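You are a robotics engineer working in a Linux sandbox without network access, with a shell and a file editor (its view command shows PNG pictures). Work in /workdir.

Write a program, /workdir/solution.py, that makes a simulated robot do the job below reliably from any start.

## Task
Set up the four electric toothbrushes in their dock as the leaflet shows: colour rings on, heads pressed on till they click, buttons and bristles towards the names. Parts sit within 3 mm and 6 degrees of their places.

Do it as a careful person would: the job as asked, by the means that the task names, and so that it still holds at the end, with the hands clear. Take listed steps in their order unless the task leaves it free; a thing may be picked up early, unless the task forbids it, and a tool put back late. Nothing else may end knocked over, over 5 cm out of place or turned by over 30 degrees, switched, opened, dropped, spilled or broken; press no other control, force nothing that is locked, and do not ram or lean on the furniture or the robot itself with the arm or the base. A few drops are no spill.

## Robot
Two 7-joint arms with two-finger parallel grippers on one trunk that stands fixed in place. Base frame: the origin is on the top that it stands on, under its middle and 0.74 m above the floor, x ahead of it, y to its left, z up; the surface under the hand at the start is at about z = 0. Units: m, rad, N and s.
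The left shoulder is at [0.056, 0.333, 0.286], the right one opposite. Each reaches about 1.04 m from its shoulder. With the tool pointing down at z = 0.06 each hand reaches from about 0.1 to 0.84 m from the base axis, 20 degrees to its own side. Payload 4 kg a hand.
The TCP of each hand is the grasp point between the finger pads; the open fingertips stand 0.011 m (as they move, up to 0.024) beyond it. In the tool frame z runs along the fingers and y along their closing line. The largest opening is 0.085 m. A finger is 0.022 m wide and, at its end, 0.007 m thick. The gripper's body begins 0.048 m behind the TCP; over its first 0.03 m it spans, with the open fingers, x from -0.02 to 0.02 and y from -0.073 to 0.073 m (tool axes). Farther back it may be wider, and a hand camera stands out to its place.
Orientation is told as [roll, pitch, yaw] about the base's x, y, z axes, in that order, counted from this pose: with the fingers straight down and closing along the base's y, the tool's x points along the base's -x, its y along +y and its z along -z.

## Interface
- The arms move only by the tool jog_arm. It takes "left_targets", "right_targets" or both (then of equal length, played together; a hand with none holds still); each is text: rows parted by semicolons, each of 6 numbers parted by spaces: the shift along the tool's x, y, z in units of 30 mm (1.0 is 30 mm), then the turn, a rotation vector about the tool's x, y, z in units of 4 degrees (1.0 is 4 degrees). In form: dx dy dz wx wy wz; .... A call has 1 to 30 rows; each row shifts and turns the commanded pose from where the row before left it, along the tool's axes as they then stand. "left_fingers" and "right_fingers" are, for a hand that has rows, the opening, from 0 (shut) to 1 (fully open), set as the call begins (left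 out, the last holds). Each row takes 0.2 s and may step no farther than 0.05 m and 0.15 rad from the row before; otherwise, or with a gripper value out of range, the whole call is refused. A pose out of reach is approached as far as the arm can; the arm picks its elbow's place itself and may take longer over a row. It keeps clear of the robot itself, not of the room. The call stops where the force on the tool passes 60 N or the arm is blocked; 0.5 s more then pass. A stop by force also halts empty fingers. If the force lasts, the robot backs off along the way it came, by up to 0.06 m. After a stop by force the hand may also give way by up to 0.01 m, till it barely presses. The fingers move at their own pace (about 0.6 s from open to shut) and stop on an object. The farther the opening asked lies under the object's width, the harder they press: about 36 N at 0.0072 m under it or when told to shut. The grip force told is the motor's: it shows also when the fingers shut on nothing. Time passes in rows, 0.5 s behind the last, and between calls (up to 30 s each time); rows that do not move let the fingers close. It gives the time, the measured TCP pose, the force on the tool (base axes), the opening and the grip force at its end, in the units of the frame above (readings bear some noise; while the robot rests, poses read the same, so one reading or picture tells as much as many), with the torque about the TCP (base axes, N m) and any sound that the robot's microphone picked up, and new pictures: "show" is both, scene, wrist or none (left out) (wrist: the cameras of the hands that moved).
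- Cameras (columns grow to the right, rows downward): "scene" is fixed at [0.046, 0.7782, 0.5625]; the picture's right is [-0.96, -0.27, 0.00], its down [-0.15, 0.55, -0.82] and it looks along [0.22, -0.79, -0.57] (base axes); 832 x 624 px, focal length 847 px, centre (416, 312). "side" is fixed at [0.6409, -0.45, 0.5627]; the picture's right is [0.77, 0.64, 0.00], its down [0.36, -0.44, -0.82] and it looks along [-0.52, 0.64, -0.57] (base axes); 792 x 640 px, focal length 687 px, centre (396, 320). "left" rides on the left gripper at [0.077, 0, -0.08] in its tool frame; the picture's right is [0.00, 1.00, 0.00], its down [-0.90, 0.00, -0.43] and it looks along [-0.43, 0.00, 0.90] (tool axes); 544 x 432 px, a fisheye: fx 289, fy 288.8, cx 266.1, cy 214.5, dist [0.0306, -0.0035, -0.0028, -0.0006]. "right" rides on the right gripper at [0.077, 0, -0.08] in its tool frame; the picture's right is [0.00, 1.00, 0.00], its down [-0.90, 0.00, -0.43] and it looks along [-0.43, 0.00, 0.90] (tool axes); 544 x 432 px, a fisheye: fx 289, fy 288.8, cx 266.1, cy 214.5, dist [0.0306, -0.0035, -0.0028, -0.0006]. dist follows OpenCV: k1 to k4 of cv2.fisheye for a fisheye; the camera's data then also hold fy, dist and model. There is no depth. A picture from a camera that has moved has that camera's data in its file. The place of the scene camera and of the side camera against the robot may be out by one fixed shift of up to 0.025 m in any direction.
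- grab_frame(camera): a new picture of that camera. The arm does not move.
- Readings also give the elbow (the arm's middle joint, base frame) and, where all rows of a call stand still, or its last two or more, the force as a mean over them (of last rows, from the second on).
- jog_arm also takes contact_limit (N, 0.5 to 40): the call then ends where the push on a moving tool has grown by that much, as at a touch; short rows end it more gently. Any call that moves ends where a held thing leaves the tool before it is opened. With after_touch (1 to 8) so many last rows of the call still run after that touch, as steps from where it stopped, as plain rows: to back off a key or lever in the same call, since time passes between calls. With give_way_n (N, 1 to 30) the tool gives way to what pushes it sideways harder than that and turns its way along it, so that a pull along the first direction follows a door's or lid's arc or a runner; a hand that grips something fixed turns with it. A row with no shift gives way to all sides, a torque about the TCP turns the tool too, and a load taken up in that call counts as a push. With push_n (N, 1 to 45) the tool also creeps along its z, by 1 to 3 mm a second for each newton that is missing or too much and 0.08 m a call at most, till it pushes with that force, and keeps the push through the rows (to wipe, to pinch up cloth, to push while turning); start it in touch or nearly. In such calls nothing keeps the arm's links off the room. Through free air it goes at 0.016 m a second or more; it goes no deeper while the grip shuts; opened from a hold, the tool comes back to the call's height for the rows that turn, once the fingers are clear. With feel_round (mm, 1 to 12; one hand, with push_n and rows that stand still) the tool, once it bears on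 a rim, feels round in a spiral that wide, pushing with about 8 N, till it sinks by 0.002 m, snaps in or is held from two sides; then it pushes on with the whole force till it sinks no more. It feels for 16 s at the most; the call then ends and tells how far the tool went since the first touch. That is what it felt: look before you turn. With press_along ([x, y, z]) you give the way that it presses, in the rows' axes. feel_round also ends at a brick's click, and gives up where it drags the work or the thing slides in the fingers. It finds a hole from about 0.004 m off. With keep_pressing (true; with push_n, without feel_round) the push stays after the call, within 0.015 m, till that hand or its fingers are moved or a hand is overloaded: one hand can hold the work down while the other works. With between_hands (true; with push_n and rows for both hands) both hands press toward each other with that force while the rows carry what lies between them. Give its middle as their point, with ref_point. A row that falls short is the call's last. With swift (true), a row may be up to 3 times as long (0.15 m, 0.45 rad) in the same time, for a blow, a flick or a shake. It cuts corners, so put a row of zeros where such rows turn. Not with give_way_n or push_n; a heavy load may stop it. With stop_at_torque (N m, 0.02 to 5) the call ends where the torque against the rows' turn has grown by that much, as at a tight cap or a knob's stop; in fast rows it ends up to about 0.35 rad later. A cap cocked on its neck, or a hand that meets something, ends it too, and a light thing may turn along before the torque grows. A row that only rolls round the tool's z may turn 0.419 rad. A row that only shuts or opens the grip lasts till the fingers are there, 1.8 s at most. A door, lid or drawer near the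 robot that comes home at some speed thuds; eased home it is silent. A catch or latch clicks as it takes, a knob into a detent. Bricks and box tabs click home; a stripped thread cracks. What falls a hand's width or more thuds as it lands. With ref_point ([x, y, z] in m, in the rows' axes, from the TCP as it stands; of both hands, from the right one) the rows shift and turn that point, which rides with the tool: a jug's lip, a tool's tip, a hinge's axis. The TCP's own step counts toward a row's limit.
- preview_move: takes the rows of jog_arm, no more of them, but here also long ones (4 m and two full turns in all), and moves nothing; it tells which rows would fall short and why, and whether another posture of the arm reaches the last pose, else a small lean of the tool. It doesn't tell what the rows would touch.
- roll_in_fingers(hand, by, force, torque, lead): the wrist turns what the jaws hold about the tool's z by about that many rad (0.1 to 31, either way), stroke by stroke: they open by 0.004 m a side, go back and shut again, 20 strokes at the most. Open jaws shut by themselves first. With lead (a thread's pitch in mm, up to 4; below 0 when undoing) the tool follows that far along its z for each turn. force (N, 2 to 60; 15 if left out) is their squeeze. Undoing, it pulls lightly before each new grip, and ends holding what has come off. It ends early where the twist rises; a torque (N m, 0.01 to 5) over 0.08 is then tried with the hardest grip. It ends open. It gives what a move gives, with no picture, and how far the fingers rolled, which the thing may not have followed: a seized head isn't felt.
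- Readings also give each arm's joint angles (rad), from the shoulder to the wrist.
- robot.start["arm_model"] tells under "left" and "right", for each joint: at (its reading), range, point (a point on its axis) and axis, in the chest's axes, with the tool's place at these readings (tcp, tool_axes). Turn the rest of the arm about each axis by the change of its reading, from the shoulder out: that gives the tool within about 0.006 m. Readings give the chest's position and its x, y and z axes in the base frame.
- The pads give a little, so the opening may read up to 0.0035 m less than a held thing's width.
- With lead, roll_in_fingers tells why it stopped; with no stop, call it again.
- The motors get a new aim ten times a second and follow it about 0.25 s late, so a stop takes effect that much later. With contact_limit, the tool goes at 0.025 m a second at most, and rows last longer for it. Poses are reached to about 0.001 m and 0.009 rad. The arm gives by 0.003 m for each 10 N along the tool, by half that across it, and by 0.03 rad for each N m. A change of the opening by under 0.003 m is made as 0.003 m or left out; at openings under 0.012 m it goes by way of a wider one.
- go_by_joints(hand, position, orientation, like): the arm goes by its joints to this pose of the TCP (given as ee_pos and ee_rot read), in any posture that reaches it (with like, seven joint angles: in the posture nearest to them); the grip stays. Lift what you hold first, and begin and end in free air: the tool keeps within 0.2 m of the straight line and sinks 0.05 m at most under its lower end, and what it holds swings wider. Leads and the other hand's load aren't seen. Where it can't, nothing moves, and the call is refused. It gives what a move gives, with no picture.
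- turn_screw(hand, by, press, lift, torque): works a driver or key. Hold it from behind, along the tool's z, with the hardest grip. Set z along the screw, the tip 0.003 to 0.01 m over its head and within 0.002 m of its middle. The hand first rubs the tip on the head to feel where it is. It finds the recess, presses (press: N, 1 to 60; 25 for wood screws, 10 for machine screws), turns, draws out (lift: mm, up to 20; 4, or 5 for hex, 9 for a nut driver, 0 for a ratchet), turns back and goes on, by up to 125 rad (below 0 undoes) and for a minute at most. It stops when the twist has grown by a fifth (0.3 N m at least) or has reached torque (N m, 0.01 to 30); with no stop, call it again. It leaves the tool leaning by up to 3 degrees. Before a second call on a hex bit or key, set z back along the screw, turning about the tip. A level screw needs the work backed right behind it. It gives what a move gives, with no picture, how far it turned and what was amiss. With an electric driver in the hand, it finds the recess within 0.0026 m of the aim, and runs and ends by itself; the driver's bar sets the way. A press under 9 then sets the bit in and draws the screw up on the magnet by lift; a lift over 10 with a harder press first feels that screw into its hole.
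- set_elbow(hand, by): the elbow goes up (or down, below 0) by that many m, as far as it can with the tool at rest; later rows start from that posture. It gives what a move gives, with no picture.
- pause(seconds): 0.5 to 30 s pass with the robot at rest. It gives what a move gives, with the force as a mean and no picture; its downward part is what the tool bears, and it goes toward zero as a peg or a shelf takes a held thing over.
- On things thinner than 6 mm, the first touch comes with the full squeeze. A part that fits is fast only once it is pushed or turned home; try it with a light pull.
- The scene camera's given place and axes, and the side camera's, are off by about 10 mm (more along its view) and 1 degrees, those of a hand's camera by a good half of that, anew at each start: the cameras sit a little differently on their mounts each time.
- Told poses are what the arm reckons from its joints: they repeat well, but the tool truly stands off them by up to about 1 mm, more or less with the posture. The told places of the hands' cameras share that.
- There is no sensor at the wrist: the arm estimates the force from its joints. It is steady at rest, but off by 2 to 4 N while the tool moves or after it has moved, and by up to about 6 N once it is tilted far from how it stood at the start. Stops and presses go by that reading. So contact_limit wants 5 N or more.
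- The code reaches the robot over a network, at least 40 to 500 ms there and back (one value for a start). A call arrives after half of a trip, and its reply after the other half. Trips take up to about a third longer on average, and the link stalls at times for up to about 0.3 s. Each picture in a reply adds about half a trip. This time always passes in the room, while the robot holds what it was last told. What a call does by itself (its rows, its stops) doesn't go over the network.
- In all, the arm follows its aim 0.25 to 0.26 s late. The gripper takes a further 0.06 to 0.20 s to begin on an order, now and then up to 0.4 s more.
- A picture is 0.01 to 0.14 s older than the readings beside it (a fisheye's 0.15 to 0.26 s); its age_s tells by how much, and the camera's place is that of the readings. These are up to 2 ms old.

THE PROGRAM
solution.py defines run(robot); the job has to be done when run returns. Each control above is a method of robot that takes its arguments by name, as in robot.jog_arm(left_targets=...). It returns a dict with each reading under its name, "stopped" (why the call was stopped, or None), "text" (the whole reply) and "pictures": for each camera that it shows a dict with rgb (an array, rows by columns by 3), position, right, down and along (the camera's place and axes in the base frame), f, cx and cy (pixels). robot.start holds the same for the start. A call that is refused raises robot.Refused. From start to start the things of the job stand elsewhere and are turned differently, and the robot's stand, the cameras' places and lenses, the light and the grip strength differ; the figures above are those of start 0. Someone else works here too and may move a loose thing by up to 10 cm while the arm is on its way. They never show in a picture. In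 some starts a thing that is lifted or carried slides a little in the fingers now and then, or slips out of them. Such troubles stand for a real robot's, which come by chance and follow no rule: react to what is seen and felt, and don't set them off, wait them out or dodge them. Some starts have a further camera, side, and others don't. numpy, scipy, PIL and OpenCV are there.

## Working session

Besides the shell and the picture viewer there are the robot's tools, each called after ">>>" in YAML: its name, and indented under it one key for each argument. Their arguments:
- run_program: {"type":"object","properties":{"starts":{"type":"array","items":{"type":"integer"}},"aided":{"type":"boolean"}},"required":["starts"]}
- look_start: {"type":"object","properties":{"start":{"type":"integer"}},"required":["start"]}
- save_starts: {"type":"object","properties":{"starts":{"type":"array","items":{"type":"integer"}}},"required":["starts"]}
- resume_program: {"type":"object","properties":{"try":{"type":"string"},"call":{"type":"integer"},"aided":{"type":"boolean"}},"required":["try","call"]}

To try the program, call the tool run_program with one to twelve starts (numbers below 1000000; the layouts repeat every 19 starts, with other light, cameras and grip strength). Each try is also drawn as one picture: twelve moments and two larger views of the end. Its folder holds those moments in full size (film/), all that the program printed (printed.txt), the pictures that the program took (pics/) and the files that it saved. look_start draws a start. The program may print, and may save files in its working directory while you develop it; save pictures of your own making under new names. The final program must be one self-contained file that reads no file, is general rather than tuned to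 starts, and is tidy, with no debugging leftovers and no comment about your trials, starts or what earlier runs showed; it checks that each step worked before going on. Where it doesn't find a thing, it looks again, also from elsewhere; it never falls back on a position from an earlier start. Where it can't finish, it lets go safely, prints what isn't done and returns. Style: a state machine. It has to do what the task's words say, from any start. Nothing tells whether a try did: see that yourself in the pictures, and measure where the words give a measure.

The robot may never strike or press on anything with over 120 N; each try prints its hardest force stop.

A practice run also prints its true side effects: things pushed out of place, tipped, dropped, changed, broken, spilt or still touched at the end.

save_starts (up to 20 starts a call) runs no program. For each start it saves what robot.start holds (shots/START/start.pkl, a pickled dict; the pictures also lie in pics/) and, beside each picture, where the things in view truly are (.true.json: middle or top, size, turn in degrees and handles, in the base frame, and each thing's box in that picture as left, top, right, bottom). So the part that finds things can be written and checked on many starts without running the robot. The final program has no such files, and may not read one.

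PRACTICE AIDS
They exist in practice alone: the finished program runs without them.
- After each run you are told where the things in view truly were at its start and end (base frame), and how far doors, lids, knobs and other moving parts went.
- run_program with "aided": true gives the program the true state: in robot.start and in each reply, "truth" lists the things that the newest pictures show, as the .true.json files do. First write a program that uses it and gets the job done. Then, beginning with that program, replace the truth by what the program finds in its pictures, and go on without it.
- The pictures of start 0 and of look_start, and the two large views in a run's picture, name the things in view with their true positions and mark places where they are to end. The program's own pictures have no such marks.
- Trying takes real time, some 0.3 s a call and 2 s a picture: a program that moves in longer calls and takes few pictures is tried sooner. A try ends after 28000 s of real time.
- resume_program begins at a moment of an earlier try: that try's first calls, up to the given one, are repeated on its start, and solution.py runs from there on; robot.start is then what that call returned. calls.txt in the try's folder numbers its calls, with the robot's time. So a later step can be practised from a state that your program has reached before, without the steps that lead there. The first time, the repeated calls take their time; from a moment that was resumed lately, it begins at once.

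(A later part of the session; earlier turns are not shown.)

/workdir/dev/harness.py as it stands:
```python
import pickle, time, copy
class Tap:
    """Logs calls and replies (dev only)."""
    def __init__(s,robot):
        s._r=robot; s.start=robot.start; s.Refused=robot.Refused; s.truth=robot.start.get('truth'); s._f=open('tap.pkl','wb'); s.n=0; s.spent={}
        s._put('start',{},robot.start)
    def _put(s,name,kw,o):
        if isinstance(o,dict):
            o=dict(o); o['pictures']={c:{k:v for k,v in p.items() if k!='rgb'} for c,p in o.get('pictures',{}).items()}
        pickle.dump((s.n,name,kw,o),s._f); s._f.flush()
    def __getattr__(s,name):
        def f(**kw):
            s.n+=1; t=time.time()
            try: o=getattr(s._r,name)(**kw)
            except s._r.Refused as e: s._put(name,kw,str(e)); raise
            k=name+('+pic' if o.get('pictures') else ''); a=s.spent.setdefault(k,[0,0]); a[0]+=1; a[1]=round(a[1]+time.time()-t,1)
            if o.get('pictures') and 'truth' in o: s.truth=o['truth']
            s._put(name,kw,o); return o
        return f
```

```bash
cd /workdir; sed -n 291,550p src/i*.py; cat dev/drive.py dev/cfg.py dev/stub.py
```

```text
        scene, part = self.scene, self.part
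        handles = [each for each in scene.parts[:4] if each is not part and not each.lost and each.upright]
        handles = [handle for handle in handles if length((handle.middle - part.middle)[:2]) < 0.2]
        found_twice = any(length(place - part.middle) < 0.015 for place in part.doubted)
        plans = (way(scene.without(handles), hand, part) for way in (Removal, Sweeping) for hand in self.hands)
        if found_twice and any(plan.cost < math.inf for plan in plans):
            for handle in sorted(handles, key=lambda handle: length(handle.middle - part.middle)):
                if self.adopt([handle], Removal):
                    self.trapped = part
                    return State.GRASP
        part.doubt()
        return State.CHOOSE

    def sighted(self, view, doubt):
        """Measures the part that the hand is coming down on; the answer is like that of Scene.measure."""
        if not self.all_there(view):
            raise Trouble("something is not where it was")
        measured = self.scene.measure(self.part, view, doubt)
        (position, axes), planned = self.plan.pick(), compose(self.plan.origin, self.plan.grip)
        if length(position - planned[0]) > 0.015 or length(turn_of(axes @ planned[1].T)) > 0.45:
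            raise Trouble(f"the {self.part.name} is not as it was")
        return measured

    def approach(self):
        """Comes down to just above the part, looking on the way; tells the tool's pose at the part."""
        plan, part, hand = self.plan, self.part, self.plan.hand
        part.tries += 1
        self.go(hand, plan.top)
        hand.fingers(plan.opening)
        from_afar = self.sighted(self.see(), 0.01)
        pose = plan.pick()
        if not hand.can_reach(pose):
            raise Trouble(f"the {part.name} is out of reach")
        lead = max(max(a[2], b[2]) + radius for a, b, radius in part.capsules(part.pose)) + 0.042 - pose[0][2]
        from_near = self.sighted(self.see(plan.pick(lead)), 0.004)
        if not (from_afar if from_near is None else from_near):
            part.doubt()
            raise Trouble(f"the {part.name} is not plain to see")
        hand.glide(plan.pick(lead))
        return plan.pick()

    def sweep(self):
        """Pushes a fallen part that the fingers cannot get round into the open."""
        plan, part, hand = self.plan, self.part, self.plan.hand
        pose = self.approach()
        if hand.glide(pose, step=0.005, touch=TOUCH):
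            if hand.pose[0][2] - pose[0][2] > 0.005:
                part.doubt()
                raise Trouble(f"the hand met something on its way down beside the {part.name}")
            pose = hand.pose
        hand.glide((pose[0] + plan.stroke, pose[1]), step=0.005, touch=2 * TOUCH)
        part.pose, part.lost = (part.pose[0] + hand.pose[0] - pose[0], part.pose[1]), True
        self.views.clear()
        self.rise(LEAST_RISE)
        return State.CHOOSE

    def grasp(self):
        """Takes the part and lifts it."""
        scene, plan, part, hand = self.scene, self.plan, self.part, self.plan.hand
        pose = self.approach()
        touched = hand.glide(pose, step=0.005, touch=TOUCH + 2)
        if touched and hand.pose[0][2] - pose[0][2] > 0.004 * plan.lying:
            raise Trouble(f"the hand met something on its way down to the {part.name}")
        self.sighted(self.see(), 0.002)
        hand.glide(plan.pick(touched * (hand.pose[0][2] + 0.003 - plan.pick()[0][2])), step=0.005, touch=2 * TOUCH)
        hand.fingers(0)
        if not -0.004 < hand.opening - part.width < 0.006:
            part.doubt()
            raise Trouble(f"the fingers missed the {part.name}")
        self.grip = self.first_grip = compose(undo(hand.pose), part.pose)
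        self.first_width, self.put_offs = hand.opening, 0
        self.riders = scene.riders(part)
        for rider in self.riders:
            rider.lost = part.moved_laden = True
        scene.held, plan.origin = part, part.pose
        part.gripped()
        top = hand.aim[0] + plan.lift, hand.aim[1]
        way_out = unit(plan.lift) if plan.lying or isinstance(part, Ring) else part.pose[1][:, 2]
        hand.glide((hand.aim[0] + 0.025 * way_out, hand.aim[1]), step=0.008)
        self.see(top)
        return State.CARRY

    def carry(self):
        """Takes the held part to above its goal."""
        scene, plan, part, hand = self.scene, self.plan, self.part, self.hand
        handle = scene.parts[part.slot]
        tools = compose(plan.end(YAWS), undo(self.grip))
        space = scene.obstacles(hand) if plan.aside else scene.obstacles(hand, handle)
        station = Station(hand, tools, np.isfinite(plan.twists), plan.goal[0][2], space, hand_spheres(plan.opening))
        cost = station.cost + plan.twists + 2 * scene.blind(raised(tools, 0.03), plan.goal[0], handle)
        cost += 0.1 * np.abs(station.top - hand.joints).sum(1) + scene.whim(cost.shape)
        if math.isinf(cost.min()):
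            raise Trouble(f"the {part.name} cannot be put down as it is held")
        self.twist = YAWS[cost.argmin()]
        self.go(hand, station.top[cost.argmin()])
        return State.INSERT

    def seat_pose(self, view):
        """The tool's pose with the held part at its goal, as the picture tells it."""
        scene, plan, part = self.scene, self.plan, self.part
        self.all_there(view)
        if not plan.aside:
            handle = scene.parts[part.slot]
            there = scene.measure_dock(view) is not False and (part is handle or scene.seated(handle))
            if not there or length(scene.goal(part)[0] - plan.goal[0]) > 0.015:
                raise Trouble(f"the place for the {part.name} is not where it was")
            if part is not handle:
                scene.measure_seated(handle, view)
            plan.goal = scene.goal(part)
        return compose(plan.end(self.twist), undo(self.grip))

    def insert(self):
        """Lowers the held part till it touches; if that is too high up, it is lifted and aimed anew.

        So is a head that gets right down unpressed: it is beside its shaft. A head goes on only while the fingers
        still hold its disc squarely, as that alone sets the way its bristles face.
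        """
        plan, part, hand = self.plan, self.part, self.hand
        pose = self.seat_pose(self.see())
        head = isinstance(part, Head) and not plan.aside
        if not hand.can_reach(pose):
            raise Trouble(f"the place for the {part.name} is out of reach")
        sags, _ = part.looseness(self.first_width - hand.opening)
        above, snug = part.entry + max(0.012, max(sags) + 0.004), 0.04 if plan.aside else part.snug
        for offset in AIMS:
            pose = self.seat_pose(self.see(raised(pose, above)))
            shifted = pose[0] + offset, pose[1]
            hand.glide(raised(shifted, above - 0.004), step=0.005)
            slid = length(self.grip[0] - self.first_grip[0])
            if head and (slid > 0.02 or abs(hand.opening - self.first_width) > 0.00025):
                raise Trouble(f"the {part.name} has shifted in the fingers")
            arrived = hand.glide(raised(shifted, -0.012 - max(slid, -min(sags))), step=0.0025, touch=TOUCH)
            gap = hand.pose[0][2] - pose[0][2]
            beside = head and gap < 0.002
            if arrived and gap < snug and not beside and self.holding():
                return State.PRESS if head else State.RELEASE
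            hand.glide(raised(hand.aim, above - gap), step=0.01)
        raise Trouble(f"the {part.name} does not go in")

    def press(self):
        """Pushes the head down its shaft until it clicks, or slides in the fingers."""
        hand, head = self.hand, self.part
        foot = compose(hand.pose, self.grip)[0][2]
        head.pressed = True
        head.home = hand.push_home(hand.pose[0][2] - foot + self.plan.goal[0][2] - 0.003, HARDEST_PUSH)
        return State.RELEASE

    def release(self):
        """Lets go, draws back, and checks that the part stands where it was put."""
        scene, plan, part, hand = self.scene, self.plan, self.part, self.hand
        position, axes = plan.end(self.twist)
        held = compose(hand.pose, self.grip)
        if not plan.lying:
            axes = about_z(yaw_of(held[1]))
        if isinstance(part, Head) and not (part.home or plan.aside):
            position = position + np.clip(held[0][2] - position[2], 0.005, 0.015) * UP
        hand.fingers(plan.opening)
        scene.held = None
        if plan.lying:
            part.settle((position, axes))
        part.released((position, axes))
        for rider in self.riders:
            rider.settle((position + rider.seat * axes[:, 2], axes))
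        for each in (part, *self.riders):
            each.lost = plan.aside
        if part is self.trapped:
            self.trapped = None
        scene.setbacks = scene.setbacks + 1 if plan.aside else 0
        self.views.clear()
        hand.glide(raised(hand.aim, 0.02), step=0.01)
        self.all_there(self.see(raised(hand.aim, LEAST_RISE - 0.02)))
        return State.CHOOSE

    def tamp(self):
        """Presses a head home that has not clicked, with the shut fingers on its top."""
        scene, head = self.scene, self.part
        head.tries += 1
        plan = cheapest(Tamping(scene, hand, head) for hand in self.hands)
        if math.isinf(plan.cost):
            raise Trouble(f"the {head.name} is out of reach")
        hand = plan.hand
        self.go(hand, plan.top)
        view = self.see()
        if not self.all_there(view):
            raise Trouble("something is not where it was")
        scene.measure_dock(view)
        pose = compose(scene.goal(head), plan.grip)
        hand.fingers(0)
        hand.glide(raised(pose, 0.03))
        if not hand.glide(raised(pose, -0.005), step=0.0025, touch=TOUCH):
            head.lost = True
            raise Trouble(f"the {head.name} was not felt")
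        head.home = hand.push_home(pose[0][2] - 0.005, HARDEST_PUSH) or hand.pose[0][2] - pose[0][2] < 0.002
        hand.glide(raised(pose, 0.06))
        return State.CHOOSE

    def verify(self):
        """Looks at the finished dock from its front."""
        scene = self.scene
        target, front = scene.dock[0] + 0.14 * UP, scene.dock[1] @ FRONT
        view = self.see_from_best(target, lambda eyes: unit((eyes - target) * (1, 1, 0)) @ front, *scene.parts)
        if view is None:
            return State.FINISH
        for handle in scene.parts[:4]:
            handle.lost = scene.measure(handle, view, 0.003, stays=True) is False
        self.all_there(view)
        return State.CHOOSE if any(part.lost for part in scene.parts) else State.FINISH

    # ---- states: when things go wrong, and the end

    def recover(self):
        """Takes stock of the fingers, rises clear, and sets aside a part that is still held.

        After a run of setbacks, all that is not yet done is looked for anew.
        """
        scene, part, hand = self.scene, self.part, self.hand
        hand.wait()
        self.views.clear()
        if scene.held and not self.holding():
            below = compose(hand.pose, self.grip)[0] * (1, 1, 0), np.eye(3)
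            over_seat = length((below[0] - scene.goal(part)[0])[:2]) < 0.02
            part.pose, part.lost, scene.held = scene.goal(part) if over_seat else below, True, None
        if not scene.held and part and hand.opening < part.opening - 0.004:
            hand.fingers(part.opening)
        lowest = compose(hand.pose, self.grip)[0][2] if scene.held else hand.pose[0][2] - FINGERTIP
        if lowest < CRUISE + 0.06:
            self.rise(np.clip(CRUISE - lowest, 0.06, LEAST_RISE + 0.03))
        if scene.held and self.put_offs < 4:
            self.put_offs += 1
            self.plan.set_aside(scene)
            return State.CARRY
        self.put_down()
        if scene.dock and scene.setbacks % 6:
            return State.CHOOSE
        for part in scene.undone():
            part.lost = True
        return State.SURVEY

    def finish(self):
        """Sets down what is still held, puts the arms to rest, and tells what is not done."""
        scene, hand = self.scene, self.hand
        try:
            self.put_down()
            self.go(hand, hand.rest)
        except Trouble as trouble:
            print(f"The arms are not at rest: {trouble}")
        undone = [part.name for part in scene.undone()]
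        print("Not done: " + ", ".join(undone) if undone else "All four toothbrushes are set up.")
        return State.END


def run(robot):
    Job(robot).run()
"""Dev wrapper: logs each state and compares with the truth when aided."""
import time,pickle,os,traceback
import numpy as np, math
import k
from k import *
from harness import Tap
def tname(part):
    return {Handle:BRUSHES[part.slot][0]+' toothbrush handle',Ring:BRUSHES[part.slot][1]+' brush ring',Head:'fresh brush head'}[type(part)]
def tpose(part,truth):
    c=[t for t in truth or [] if t['name']==tname(part)]
    if not c or part.pose is None: return None
    mid=part.pose[0]+part.pose[1][:,2]*{Handle:0.085,Ring:0.004,Head:0.0385}[type(part)]+(part.pose[1]@FRONT*0.002 if type(part) is Head else 0)
    t=min(c,key=lambda t:length(np.array(t['centre'])-mid)); return t,mid
def perr(part,truth):
    r=tpose(part,truth)
    if r is None: return '?'
    t,mid=r; d=(mid-t['centre'])*1000; a=np.degrees(wrap(yaw_of(part.pose[1])-np.radians(t['yaw'])))
    return f"({d[0]:.0f},{d[1]:.0f},{d[2]:.0f}"+('' if type(part) is Ring else f",{a:.0f}°")+(f",tilt{t['tilt']}/{np.degrees(math.acos(min(1,part.pose[1][2,2]))):.0f}" if t['tilt']>1 else '')+')'
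def short(p): return '-' if p is None else type(p).__name__[:2]+str(p.slot)
class Dev(Job):
    def __init__(s,robot):
        s.tap=robot; super().__init__(robot); s.f=open('log.txt','w'); s.t0=time.time(); s.snap=open('snap.pkl','wb'); s.line=[]
        import cfg; s.drops=cfg.drops(np.random.default_rng(int(abs(robot.start['left_ee_pos'][0]+robot.start['right_ee_pos'][1])*1e4)+cfg.SEED))
        for p in s.scene.parts: p.tries=2*cfg.RESUME
    def log(s,*a): print(*a,file=s.f,flush=True)
    def see(s,pose=None):
        st=dict(dock=s.scene.dock,holder=s.scene.holder,parts=[dict(p.__dict__,probes=None,lying_probes=None,views=None) for p in s.scene.parts],held=s.scene.held and s.scene.parts.index(s.scene.held),grip=s.grip,first_grip=s.first_grip,mount={h.side:h.mount for h in s.hands},state=s.state.name,part=s.part and s.scene.parts.index(s.part))
        try: v=super().see(pose)
        finally: pickle.dump((s.tap.n,st),s.snap); s.snap.flush()
        if s.scene.held: s.log(f'   #{s.tap.n} held {perr(s.part,s.tap.truth)} grip {(s.grip[0]*1000).round(1)}')
        return v
    def step(s,state):
        import cfg
        if state is State.CHOOSE and cfg.STOP and s.scene.dock and all(isinstance(p,Head) for p in s.scene.undone()): return State.FINISH
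        if state is State.CHOOSE and getattr(cfg,'LADEN',0) and not getattr(s,'laden',0) and sum(p.home for p in s.scene.parts[8:])==3:
            s.laden=1; rng=np.random.default_rng(int(abs(s.tap.start['left_ee_pos'][0]+s.tap.start['right_ee_pos'][1])*1e4)); h=s.scene.parts[rng.choice([p.slot for p in s.scene.parts[8:] if p.home])]
            h.moved_laden=True; h._spin(math.radians(rng.choice([100,-100,40]))); h.yaw_doubt=0.015; drop=rng.uniform()<0.5
            if drop: s.drops.append((h.slot,'INSERT'))
            s.log(f'#{s.tap.n} SABOTAGE laden {short(h)} twist {np.degrees(s.scene.twist(h)):.0f} drop {drop}')
        s.state=state; t=time.time(); c=time.process_time(); n=s.tap.n
        if s.scene.held and state in (State.CARRY,State.INSERT) and (s.scene.parts.index(s.part),state.name) in s.drops:
            s.drops.remove((s.scene.parts.index(s.part),state.name)); s.hand.fingers(s.part.width+0.008); s.hand.fingers(0); s.log(f'#{s.tap.n} SABOTAGE {short(s.part)} before {state.name}')
        try: nx=super().step(state)
        except Trouble as e:
            s.log(f'#{n}-{s.tap.n} {state.name} {short(s.part)} TROUBLE {e}'); print(f'#{s.tap.n}',end=' '); raise
        x=''; T=s.tap.truth
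        if state in (State.CHOOSE,State.CLEAR) and nx in (State.GRASP,State.SWEEP): x=f'{s.plan.hand.side} cost {s.plan.cost:.1f} pitch {np.degrees(math.acos(min(1,-(s.plan.origin[1]@s.plan.grip[1])[2,2]))):.0f}{"L"*s.plan.lying} rise {s.plan.lift[2]:.2f}{"S"*int(abs(s.plan.lift[0])>0)} aside {getattr(s.plan,"aside",None)}'
        if state is State.SWEEP: x=f'stroke {s.plan.stroke*1000}'
        if state in (State.SURVEY,State.SEARCH,State.VERIFY): x=' '.join(short(p)+('LOST' if p.lost else perr(p,T)) for p in s.scene.parts)
        if state is State.INSPECT: x=' '.join(f'{short(p)}{perr(p,T)}d{np.degrees(p.yaw_doubt):.1f}' for p in s.scene.parts[:4] if not p.lost)
        if state is State.INSERT: x=f'gap {(compose(s.hand.pose,s.grip)[0][2]-s.plan.end(0)[0][2])*1000:.1f} F {s.hand.force}'
        if state in (State.PRESS,State.TAMP): x=f'home {s.part.home}'
        if state is State.RELEASE: x=perr(s.part,T)
        s.log(f'#{n}-{s.tap.n} {state.name} {short(s.part)} {x} [{time.time()-t:.0f}s cpu{time.process_time()-c:.1f}]')
        return nx
def drive(robot):
    np.set_printoptions(precision=1,suppress=True,linewidth=200)
    robot=Tap(robot); j=JOB[0]=Dev(robot)
    import cfg
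    if cfg.NOSWEEP:
        def no(s,*a): s.cost=math.inf
        Sweeping.__init__=no
    if getattr(cfg,'HIDE',None) is not None:
        ol=j.scene.locate
        def loc(part,views,spots):
            if part is j.scene.parts[cfg.HIDE]: part.lost=True; return 0
            return ol(part,views,spots)
        j.scene.locate=loc
    om=j.scene.measure
    def m(part,view,doubt=0.006,stays=False):
        r=om(part,view,doubt,stays)
        if not stays: j.log(f'   #{robot.n} measure {short(part)} {r} {perr(part,robot.truth)} d{np.degrees(part.yaw_doubt):.1f}')
        return r
    j.scene.measure=m
    try: j.run()
    except Exception: j.log(traceback.format_exc()); print(traceback.format_exc()[-600:])
    print(f'{time.time()-j.t0:.0f}s cpu {time.process_time():.0f} calls {robot.n}')
_gr=Head.gripped
def _gripped(p):
    import cfg
    _gr(p); j=JOB[0]; kind=getattr(cfg,'SHIFT',{}).pop(p.slot,None) if p.upright else None
    if kind=='deep':
        h=j.hand; h.fingers(0.026); h.glide(raised(h.aim,-0.037),step=0.01); h.fingers(0); j.log(f'#{j.tap.n} SABOTAGE deep {h.opening}')
    elif kind=='wide': j.first_width-=0.0005; j.log(f'#{j.tap.n} SABOTAGE wide')
Head.gripped=_gripped
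JOB=[None]
SEED=0; RESUME=0; STOP=0; NOSWEEP=0; HIDE=None
SHIFT={}
def drops(rng):
    return []
def sabotage(rng):
    return [(int(4*k+rng.integers(4)),str(rng.choice(['CARRY','CARRY','CARRY','INSERT']))) for k in range(3)]
LADEN=1
import sys
sys.path.insert(0,'/workdir/dev')
from drive import drive
def run(robot): drive(robot)
```

```bash
cd /workdir/tmp; for f in g1 g2 g3 g4 g5 g6; do echo "## $f"; cat $f.py; done; cat ed.py sum.sh lg.sh
```

```text
## g1
import sys; sys.path.insert(0,'/workdir/dev')
from data import *
from k import *
from multiprocessing import Pool
def one(run):
    out=[]
    try:
        S=snaps(run); ns={n for n,st in S.items() if st.get('part') in (4,5,6,7) and st['state'] in('GRASP','INSERT')}
        if not ns: return out
        m=S[max(ns)]['mount']['left']
        H,V=load(run,only=ns if isinstance(m,tuple) else ns|set(range(30)))
        for v in V:
            if v.n not in ns or not v.truth: continue
            st=v.st; i=st['part']; t=[t for t in v.truth if t['name']==BRUSHES[i-4][1]+' brush ring']
            if not t: continue
            m=st['mount'][v.hand.side]; m=m if isinstance(m,tuple) else v.hand.mount
            pic=dict(v.reply['pictures'][v.hand.side])
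            out.append(dict(run=run,n=v.n,state=st['state'],slot=i-4,held=st['held'] is not None,pic=pic,mount=m,opening=v.opening,pose=st['parts'][i]['pose'],first_grip=st.get('first_grip'),truth=t[0],dist=length(v.place-t[0]['centre']),tint=v.hand.table_tint))
    except Exception as e: print(run,repr(e))
    return out
if __name__=='__main__':
    runs=sorted(os.path.basename(os.path.dirname(f)) for f in glob.glob('/workdir/runs/*/snap.pkl'))
    with Pool(2) as P: D=sum(P.map(one,runs,1),[])
    D=[d for d in D if d['dist']<0.22]
    pickle.dump(D,open('g1.pkl','wb'))
    import collections
    print(len(D),collections.Counter((d['held'],min((0,95,180),key=lambda a:abs(a-d['truth']['tilt']))) for d in D))
## g2
import sys; sys.path.insert(0,'/workdir/dev')
from data import *
from k import *
from multiprocessing import Pool
np.set_printoptions(precision=2,suppress=True,linewidth=220)
D=pickle.load(open('g1.pkl','rb'))
def view_of(d):
    h=type('H',(),dict(mount=d['mount'],opening=d['opening'],table_tint=d['tint']))(); return View(d['pic'],h)
def outline(foot,top,ifoot,itop,H=0.008):
    def f(eye):
        spokes = circle(28)
        near = spokes @ eye > RING_OUTER
        def edge(radius, height, where, shade=0):
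            return crease(eye, radius * spokes + height * UP, np.cross(UP, spokes), spokes, shade)[where]
        edges = [edge(top, H, ~near), edge(itop, H, near), edge(foot, 0, near), edge(itop, H, ~near, -1),
                 flanks(eye, ((0, foot), (H, top)), np.linspace(0.002, 0.006, 3))]
        if length(eye) < 0.16:
            through = length(RING_INNER * spokes[:, :2] + eye[:2] * RING_HEIGHT / eye[2]) < RING_INNER - 0.001
            edges += [edge(top, H, spokes @ eye > 0.6 * length(eye[:2]), 1), edge(ifoot, 0, through)]
        return np.concatenate(edges)
    return f
def fit(d,v,o,z=0.0005):
    t=d['truth']; best=None
    for sh in (0*UP,*(0.002*circle(4))):
        f=Fit(o,(np.array(t['centre'])-0.004*UP+sh,np.eye(3)),[v],(0.003,0.003,z,0.003,0.003,1e-4),4)
        if best is None or f.strength>best.strength: best=f
    return best
U=[d for d in D if not d['held'] and d['truth']['tilt']<2 and d['dist']<0.135 and d['truth']['centre'][2]<0.006][::3]
VU=[view_of(d) for d in U]
def score(p): 
    F=[fit(d,v,outline(*np.array(p)/1000)) for d,v in zip(U,VU)]
    return np.mean([f.strength for f in F]),np.mean([f.support for f in F])
if __name__=='__main__':
    print(len(U))
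    ims=[]
    for d in [d for d in D if not d['held'] and d['truth']['tilt']>170]+U[:7]:
        v=view_of(d); f=fit(d,v,outline(0.0084,0.0084,0.0063,0.0063)); x,y=v.project(f.pose[0]+0.004*UP).astype(int)
        ims.append(overlay(v,f.edges,box=(x-32,y-32,x+32,y+32),z=6)); print(d['run'],d['n'],d['dist'],d['truth'])
    cv2.imwrite('v1.png',np.vstack([np.hstack(ims[i:i+4]) for i in (0,4,8)]))
    p=[8.4,8.4,6.3,6.3]; best=score(p); print(p,best)
    with Pool(2) as P:
        for it in range(8):
            C=[list(np.array(p)+s*0.2*np.eye(4)[i]) for i in range(4) for s in (1,-1)]+[list(np.array(p)+s*0.2*np.array(w)) for s in (1,-1) for w in ([1,-1,0,0],[0,0,1,1])]
            R=P.map(score,C); i=int(np.argmax([r[0] for r in R]))
            if R[i][0]<=best[0]: break
            p,best=C[i],R[i]; print(np.array(p),best)
## g3
from g2 import *
OU,OI=outline(0.0089,0.0082,0.0065,0.0065),outline(0.0082,0.0089,0.0065,0.0065)
def one(d):
    v=view_of(d); return [(f.strength,f.support) for f in (fit(d,v,OU),fit(d,v,OI))]
if __name__=='__main__':
    E=[d for d in D if not d['held'] and not 10<d['truth']['tilt']<170]
    with Pool(2) as P: R=np.array(P.map(one,E))
    r=R[:,1,0]/R[:,0,0]; dist=np.array([d['dist'] for d in E]); inv=np.array([d['truth']['tilt']>90 for d in E])
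    for lo,hi in((0,0.125),(0.125,0.15),(0.15,0.19),(0.19,0.22)):
        m=(dist>lo)&(dist<=hi); print(lo,hi,'up',(m&~inv).sum(),np.percentile(r[m&~inv],[0,10,50,90,100]) if (m&~inv).any() else '', 'inv',r[m&inv])
    for d,x,q in zip(E,r,R):
        if x>0.9: print(d['run'],d['n'],round(d['dist'],3),d['truth']['tilt'],d['truth']['centre'],round(x,2),q.ravel())
## g4
from g3 import *
ims=[]
for run,n in (('028_start81',234),('029_start100',144),('032_start86',181),('032_start86',184),('035_start127',97),('037_start130',128),('037_start130',131),('059_start1088',172),('059_start159',364)):
    d=[d for d in D if d['run']==run and d['n']==n][0]; v=view_of(d)
    for o in (OU,OI):
        f=fit(d,v,o); x,y=v.project(np.array(d['truth']['centre'])).astype(int); ims.append(overlay(v,f.edges,box=(x-33,y-33,x+33,y+33),z=4))
cv2.imwrite('v1.png',np.vstack([np.hstack(ims[i:i+6]) for i in (0,6,12)]))
## g5
from g3 import *
OO=outline(0.0084,0.0084,0.0063,0.0063)
def held(view,first_grip,outline):
    part=Ring(0); sags,play=part.looseness(0)
    position,axes=compose(view.tool,first_grip); pads=view.tool[0]+(FINGERTIP-part.bite)*view.tool[1][:,2]
    ahead=unit(np.cross(view.tool[1][:,1],axes[:,2])); frame=np.stack([ahead,np.cross(axes[:,2],ahead),axes[:,2]],-1)
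    spread=(0.0003,0.001,0.002,*(np.array(play)/2+1e-4))
    swings=[times*angle*axis for angle,axis in zip(play[:2],frame.T) if angle>0.02 for times in (1,-1,2,-2)]
    out=[]
    for s in sags:
        for swing in [0*UP]+swings:
            pose=pads+turn(swing)@(position-s*axes[:,2]-pads),turn(swing)@axes
            fit=Fit(outline,pose,[view],spread,3,None,frame,pads); out.append((fit.strength*(fit.support>0.3)/(1+20*s+2*length(swing)),fit))
    return max(out,key=lambda o:o[0])[1]
def one(d):
    v=view_of(d); out=[]
    for o in (OO,OU,OI):
        f=held(v,d['first_grip'],o); mid=f.pose[0]+0.004*f.pose[1][:,2]
        out.append([f.strength,f.support,*((mid-d['truth']['centre'])@v.tool[1]*1000),*((f.pose[0]-compose(v.tool,d['first_grip'])[0])@v.tool[1]*1000)])
    return out
if __name__=='__main__':
    E=[d for d in D if d['held'] and not 10<d['truth']['tilt']<170]
    with Pool(2) as P: R=np.array(P.map(one,E))
    inv=np.array([d['truth']['tilt']>90 for d in E]); r=R[:,2,0]/np.maximum(R[:,1,0],1)
    print('up',np.percentile(r[~inv],[0,10,50,90,97,100]),'inv',r[inv],R[inv,2,1])
    print('mean',R[~inv].mean(0),'std',R[~inv].std(0),sep='\n')
    for d,x,q in zip(E,r,R):
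        if x>1.0: print(d['run'],d['n'],d['truth']['tilt'],round(x,2),q[1:,:2].ravel())
## g6
from r1 import *
np.set_printoptions(precision=1,suppress=True,linewidth=200)
run='060_start170'; sc=charted(run)
for v in late(sc,run,299,570,0.0164):
    n=int(os.path.basename(v.file)[:3])
    if n in (302,311,316,320,324,438,448,453,457,545,554,558,563): print(n,(v.tool[0]*1000),np.degrees(math.acos(-v.tool[1][2,2])).round(0),'cam up' if v.tool[1][2,0]>0 else 'cam down')
r=Ring(0); r.settle((np.array([0.3,0,0.0085]),frame_along(np.array([1.,0,0]))))
(pos,ax),cost=r.grips(False)
xs,zs=np.meshgrid(np.linspace(-0.011,0.011,45),np.linspace(-0.01,0.0235,68)); pad=np.stack([xs.ravel(),0*xs.ravel()+0.0082,zs.ravel()],-1)
for i,j in np.argwhere(np.isfinite(cost)):
    p=pos[i,j]+pad@ax[i,j].T; rad=length(p[:,:2]); top=np.interp(rad,[0.009,0.0125,0.0135],[0,-0.014,-0.03])
    print(i,'pitch',np.degrees(FLAT_PITCHES[j]).round(),'ring in tool',(ax[i,j].T@(0.004*UP-pos[i,j]))*1000,'gap',((top-p[:,2]).max()*1000).round(1),round(cost[i,j],1))
def edit(p,*pairs):
    p='/workdir/'+p; s=open(p).read()
    for a,b in zip(pairs[::2],pairs[1::2]):
        assert s.count(a)==1,(p,a,s.count(a)); s=s.replace(a,b)
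    open(p,'w').write(s)
def between(p,a,b,new):
    p='/workdir/'+p; s=open(p).read(); i=s.index(a); j=s.index(b,i) if b else len(s); open(p,'w').write(s[:i]+new+s[j:])
#!/bin/bash
# sum.sh RUN FROM TO : compact log
/workdir/tmp/lg.sh $1 ${2:-0} ${3:-9999} | W=400 awk '{ if ($2=="SEARCH" && $4!="TROUBLE") {o=$1" "$2" "$3; for(i=4;i<=NF;i++) if (index($i,$3)==1 || index($i,"LOST")) o=o" "$i; print o} else if ($2=="SURVEY"||$2=="INSPECT"||$2=="VERIFY") printf "%s %s %s; ",$1,$2,$3; else if ($2=="CHOOSE") {if (NF>3) printf "%s %s %s c%s p%s %s; ",$1,$3,$4,$6,$8,($12=="True"?"ASIDE":"")} else if ($4=="TROUBLE") print substr($0,1,90); else if ($2=="SWEEP") print; else if ($2=="RELEASE") print "REL",$4; else if ($2=="INSERT") printf "gap %s; ",$5; else if ($2=="PRESS"||$2=="TAMP") printf "%s %s; ",$2,$5}'
#!/bin/bash
# lg.sh RUN FROM TO [v]
awk -v a=$2 -v b=$3 '{match($0,/#[0-9]+/); n=substr($0,RSTART+1,RLENGTH-1)+0; if(n>=a&&n<=b)print}' /workdir/runs/$1/log.txt | if [ -z "$4" ]; then grep -v "^   #"; else cat; fi | sed 's/ \[[0-9]*s cpu[0-9.]*\]//' | cut -c1-${W:-150}
```

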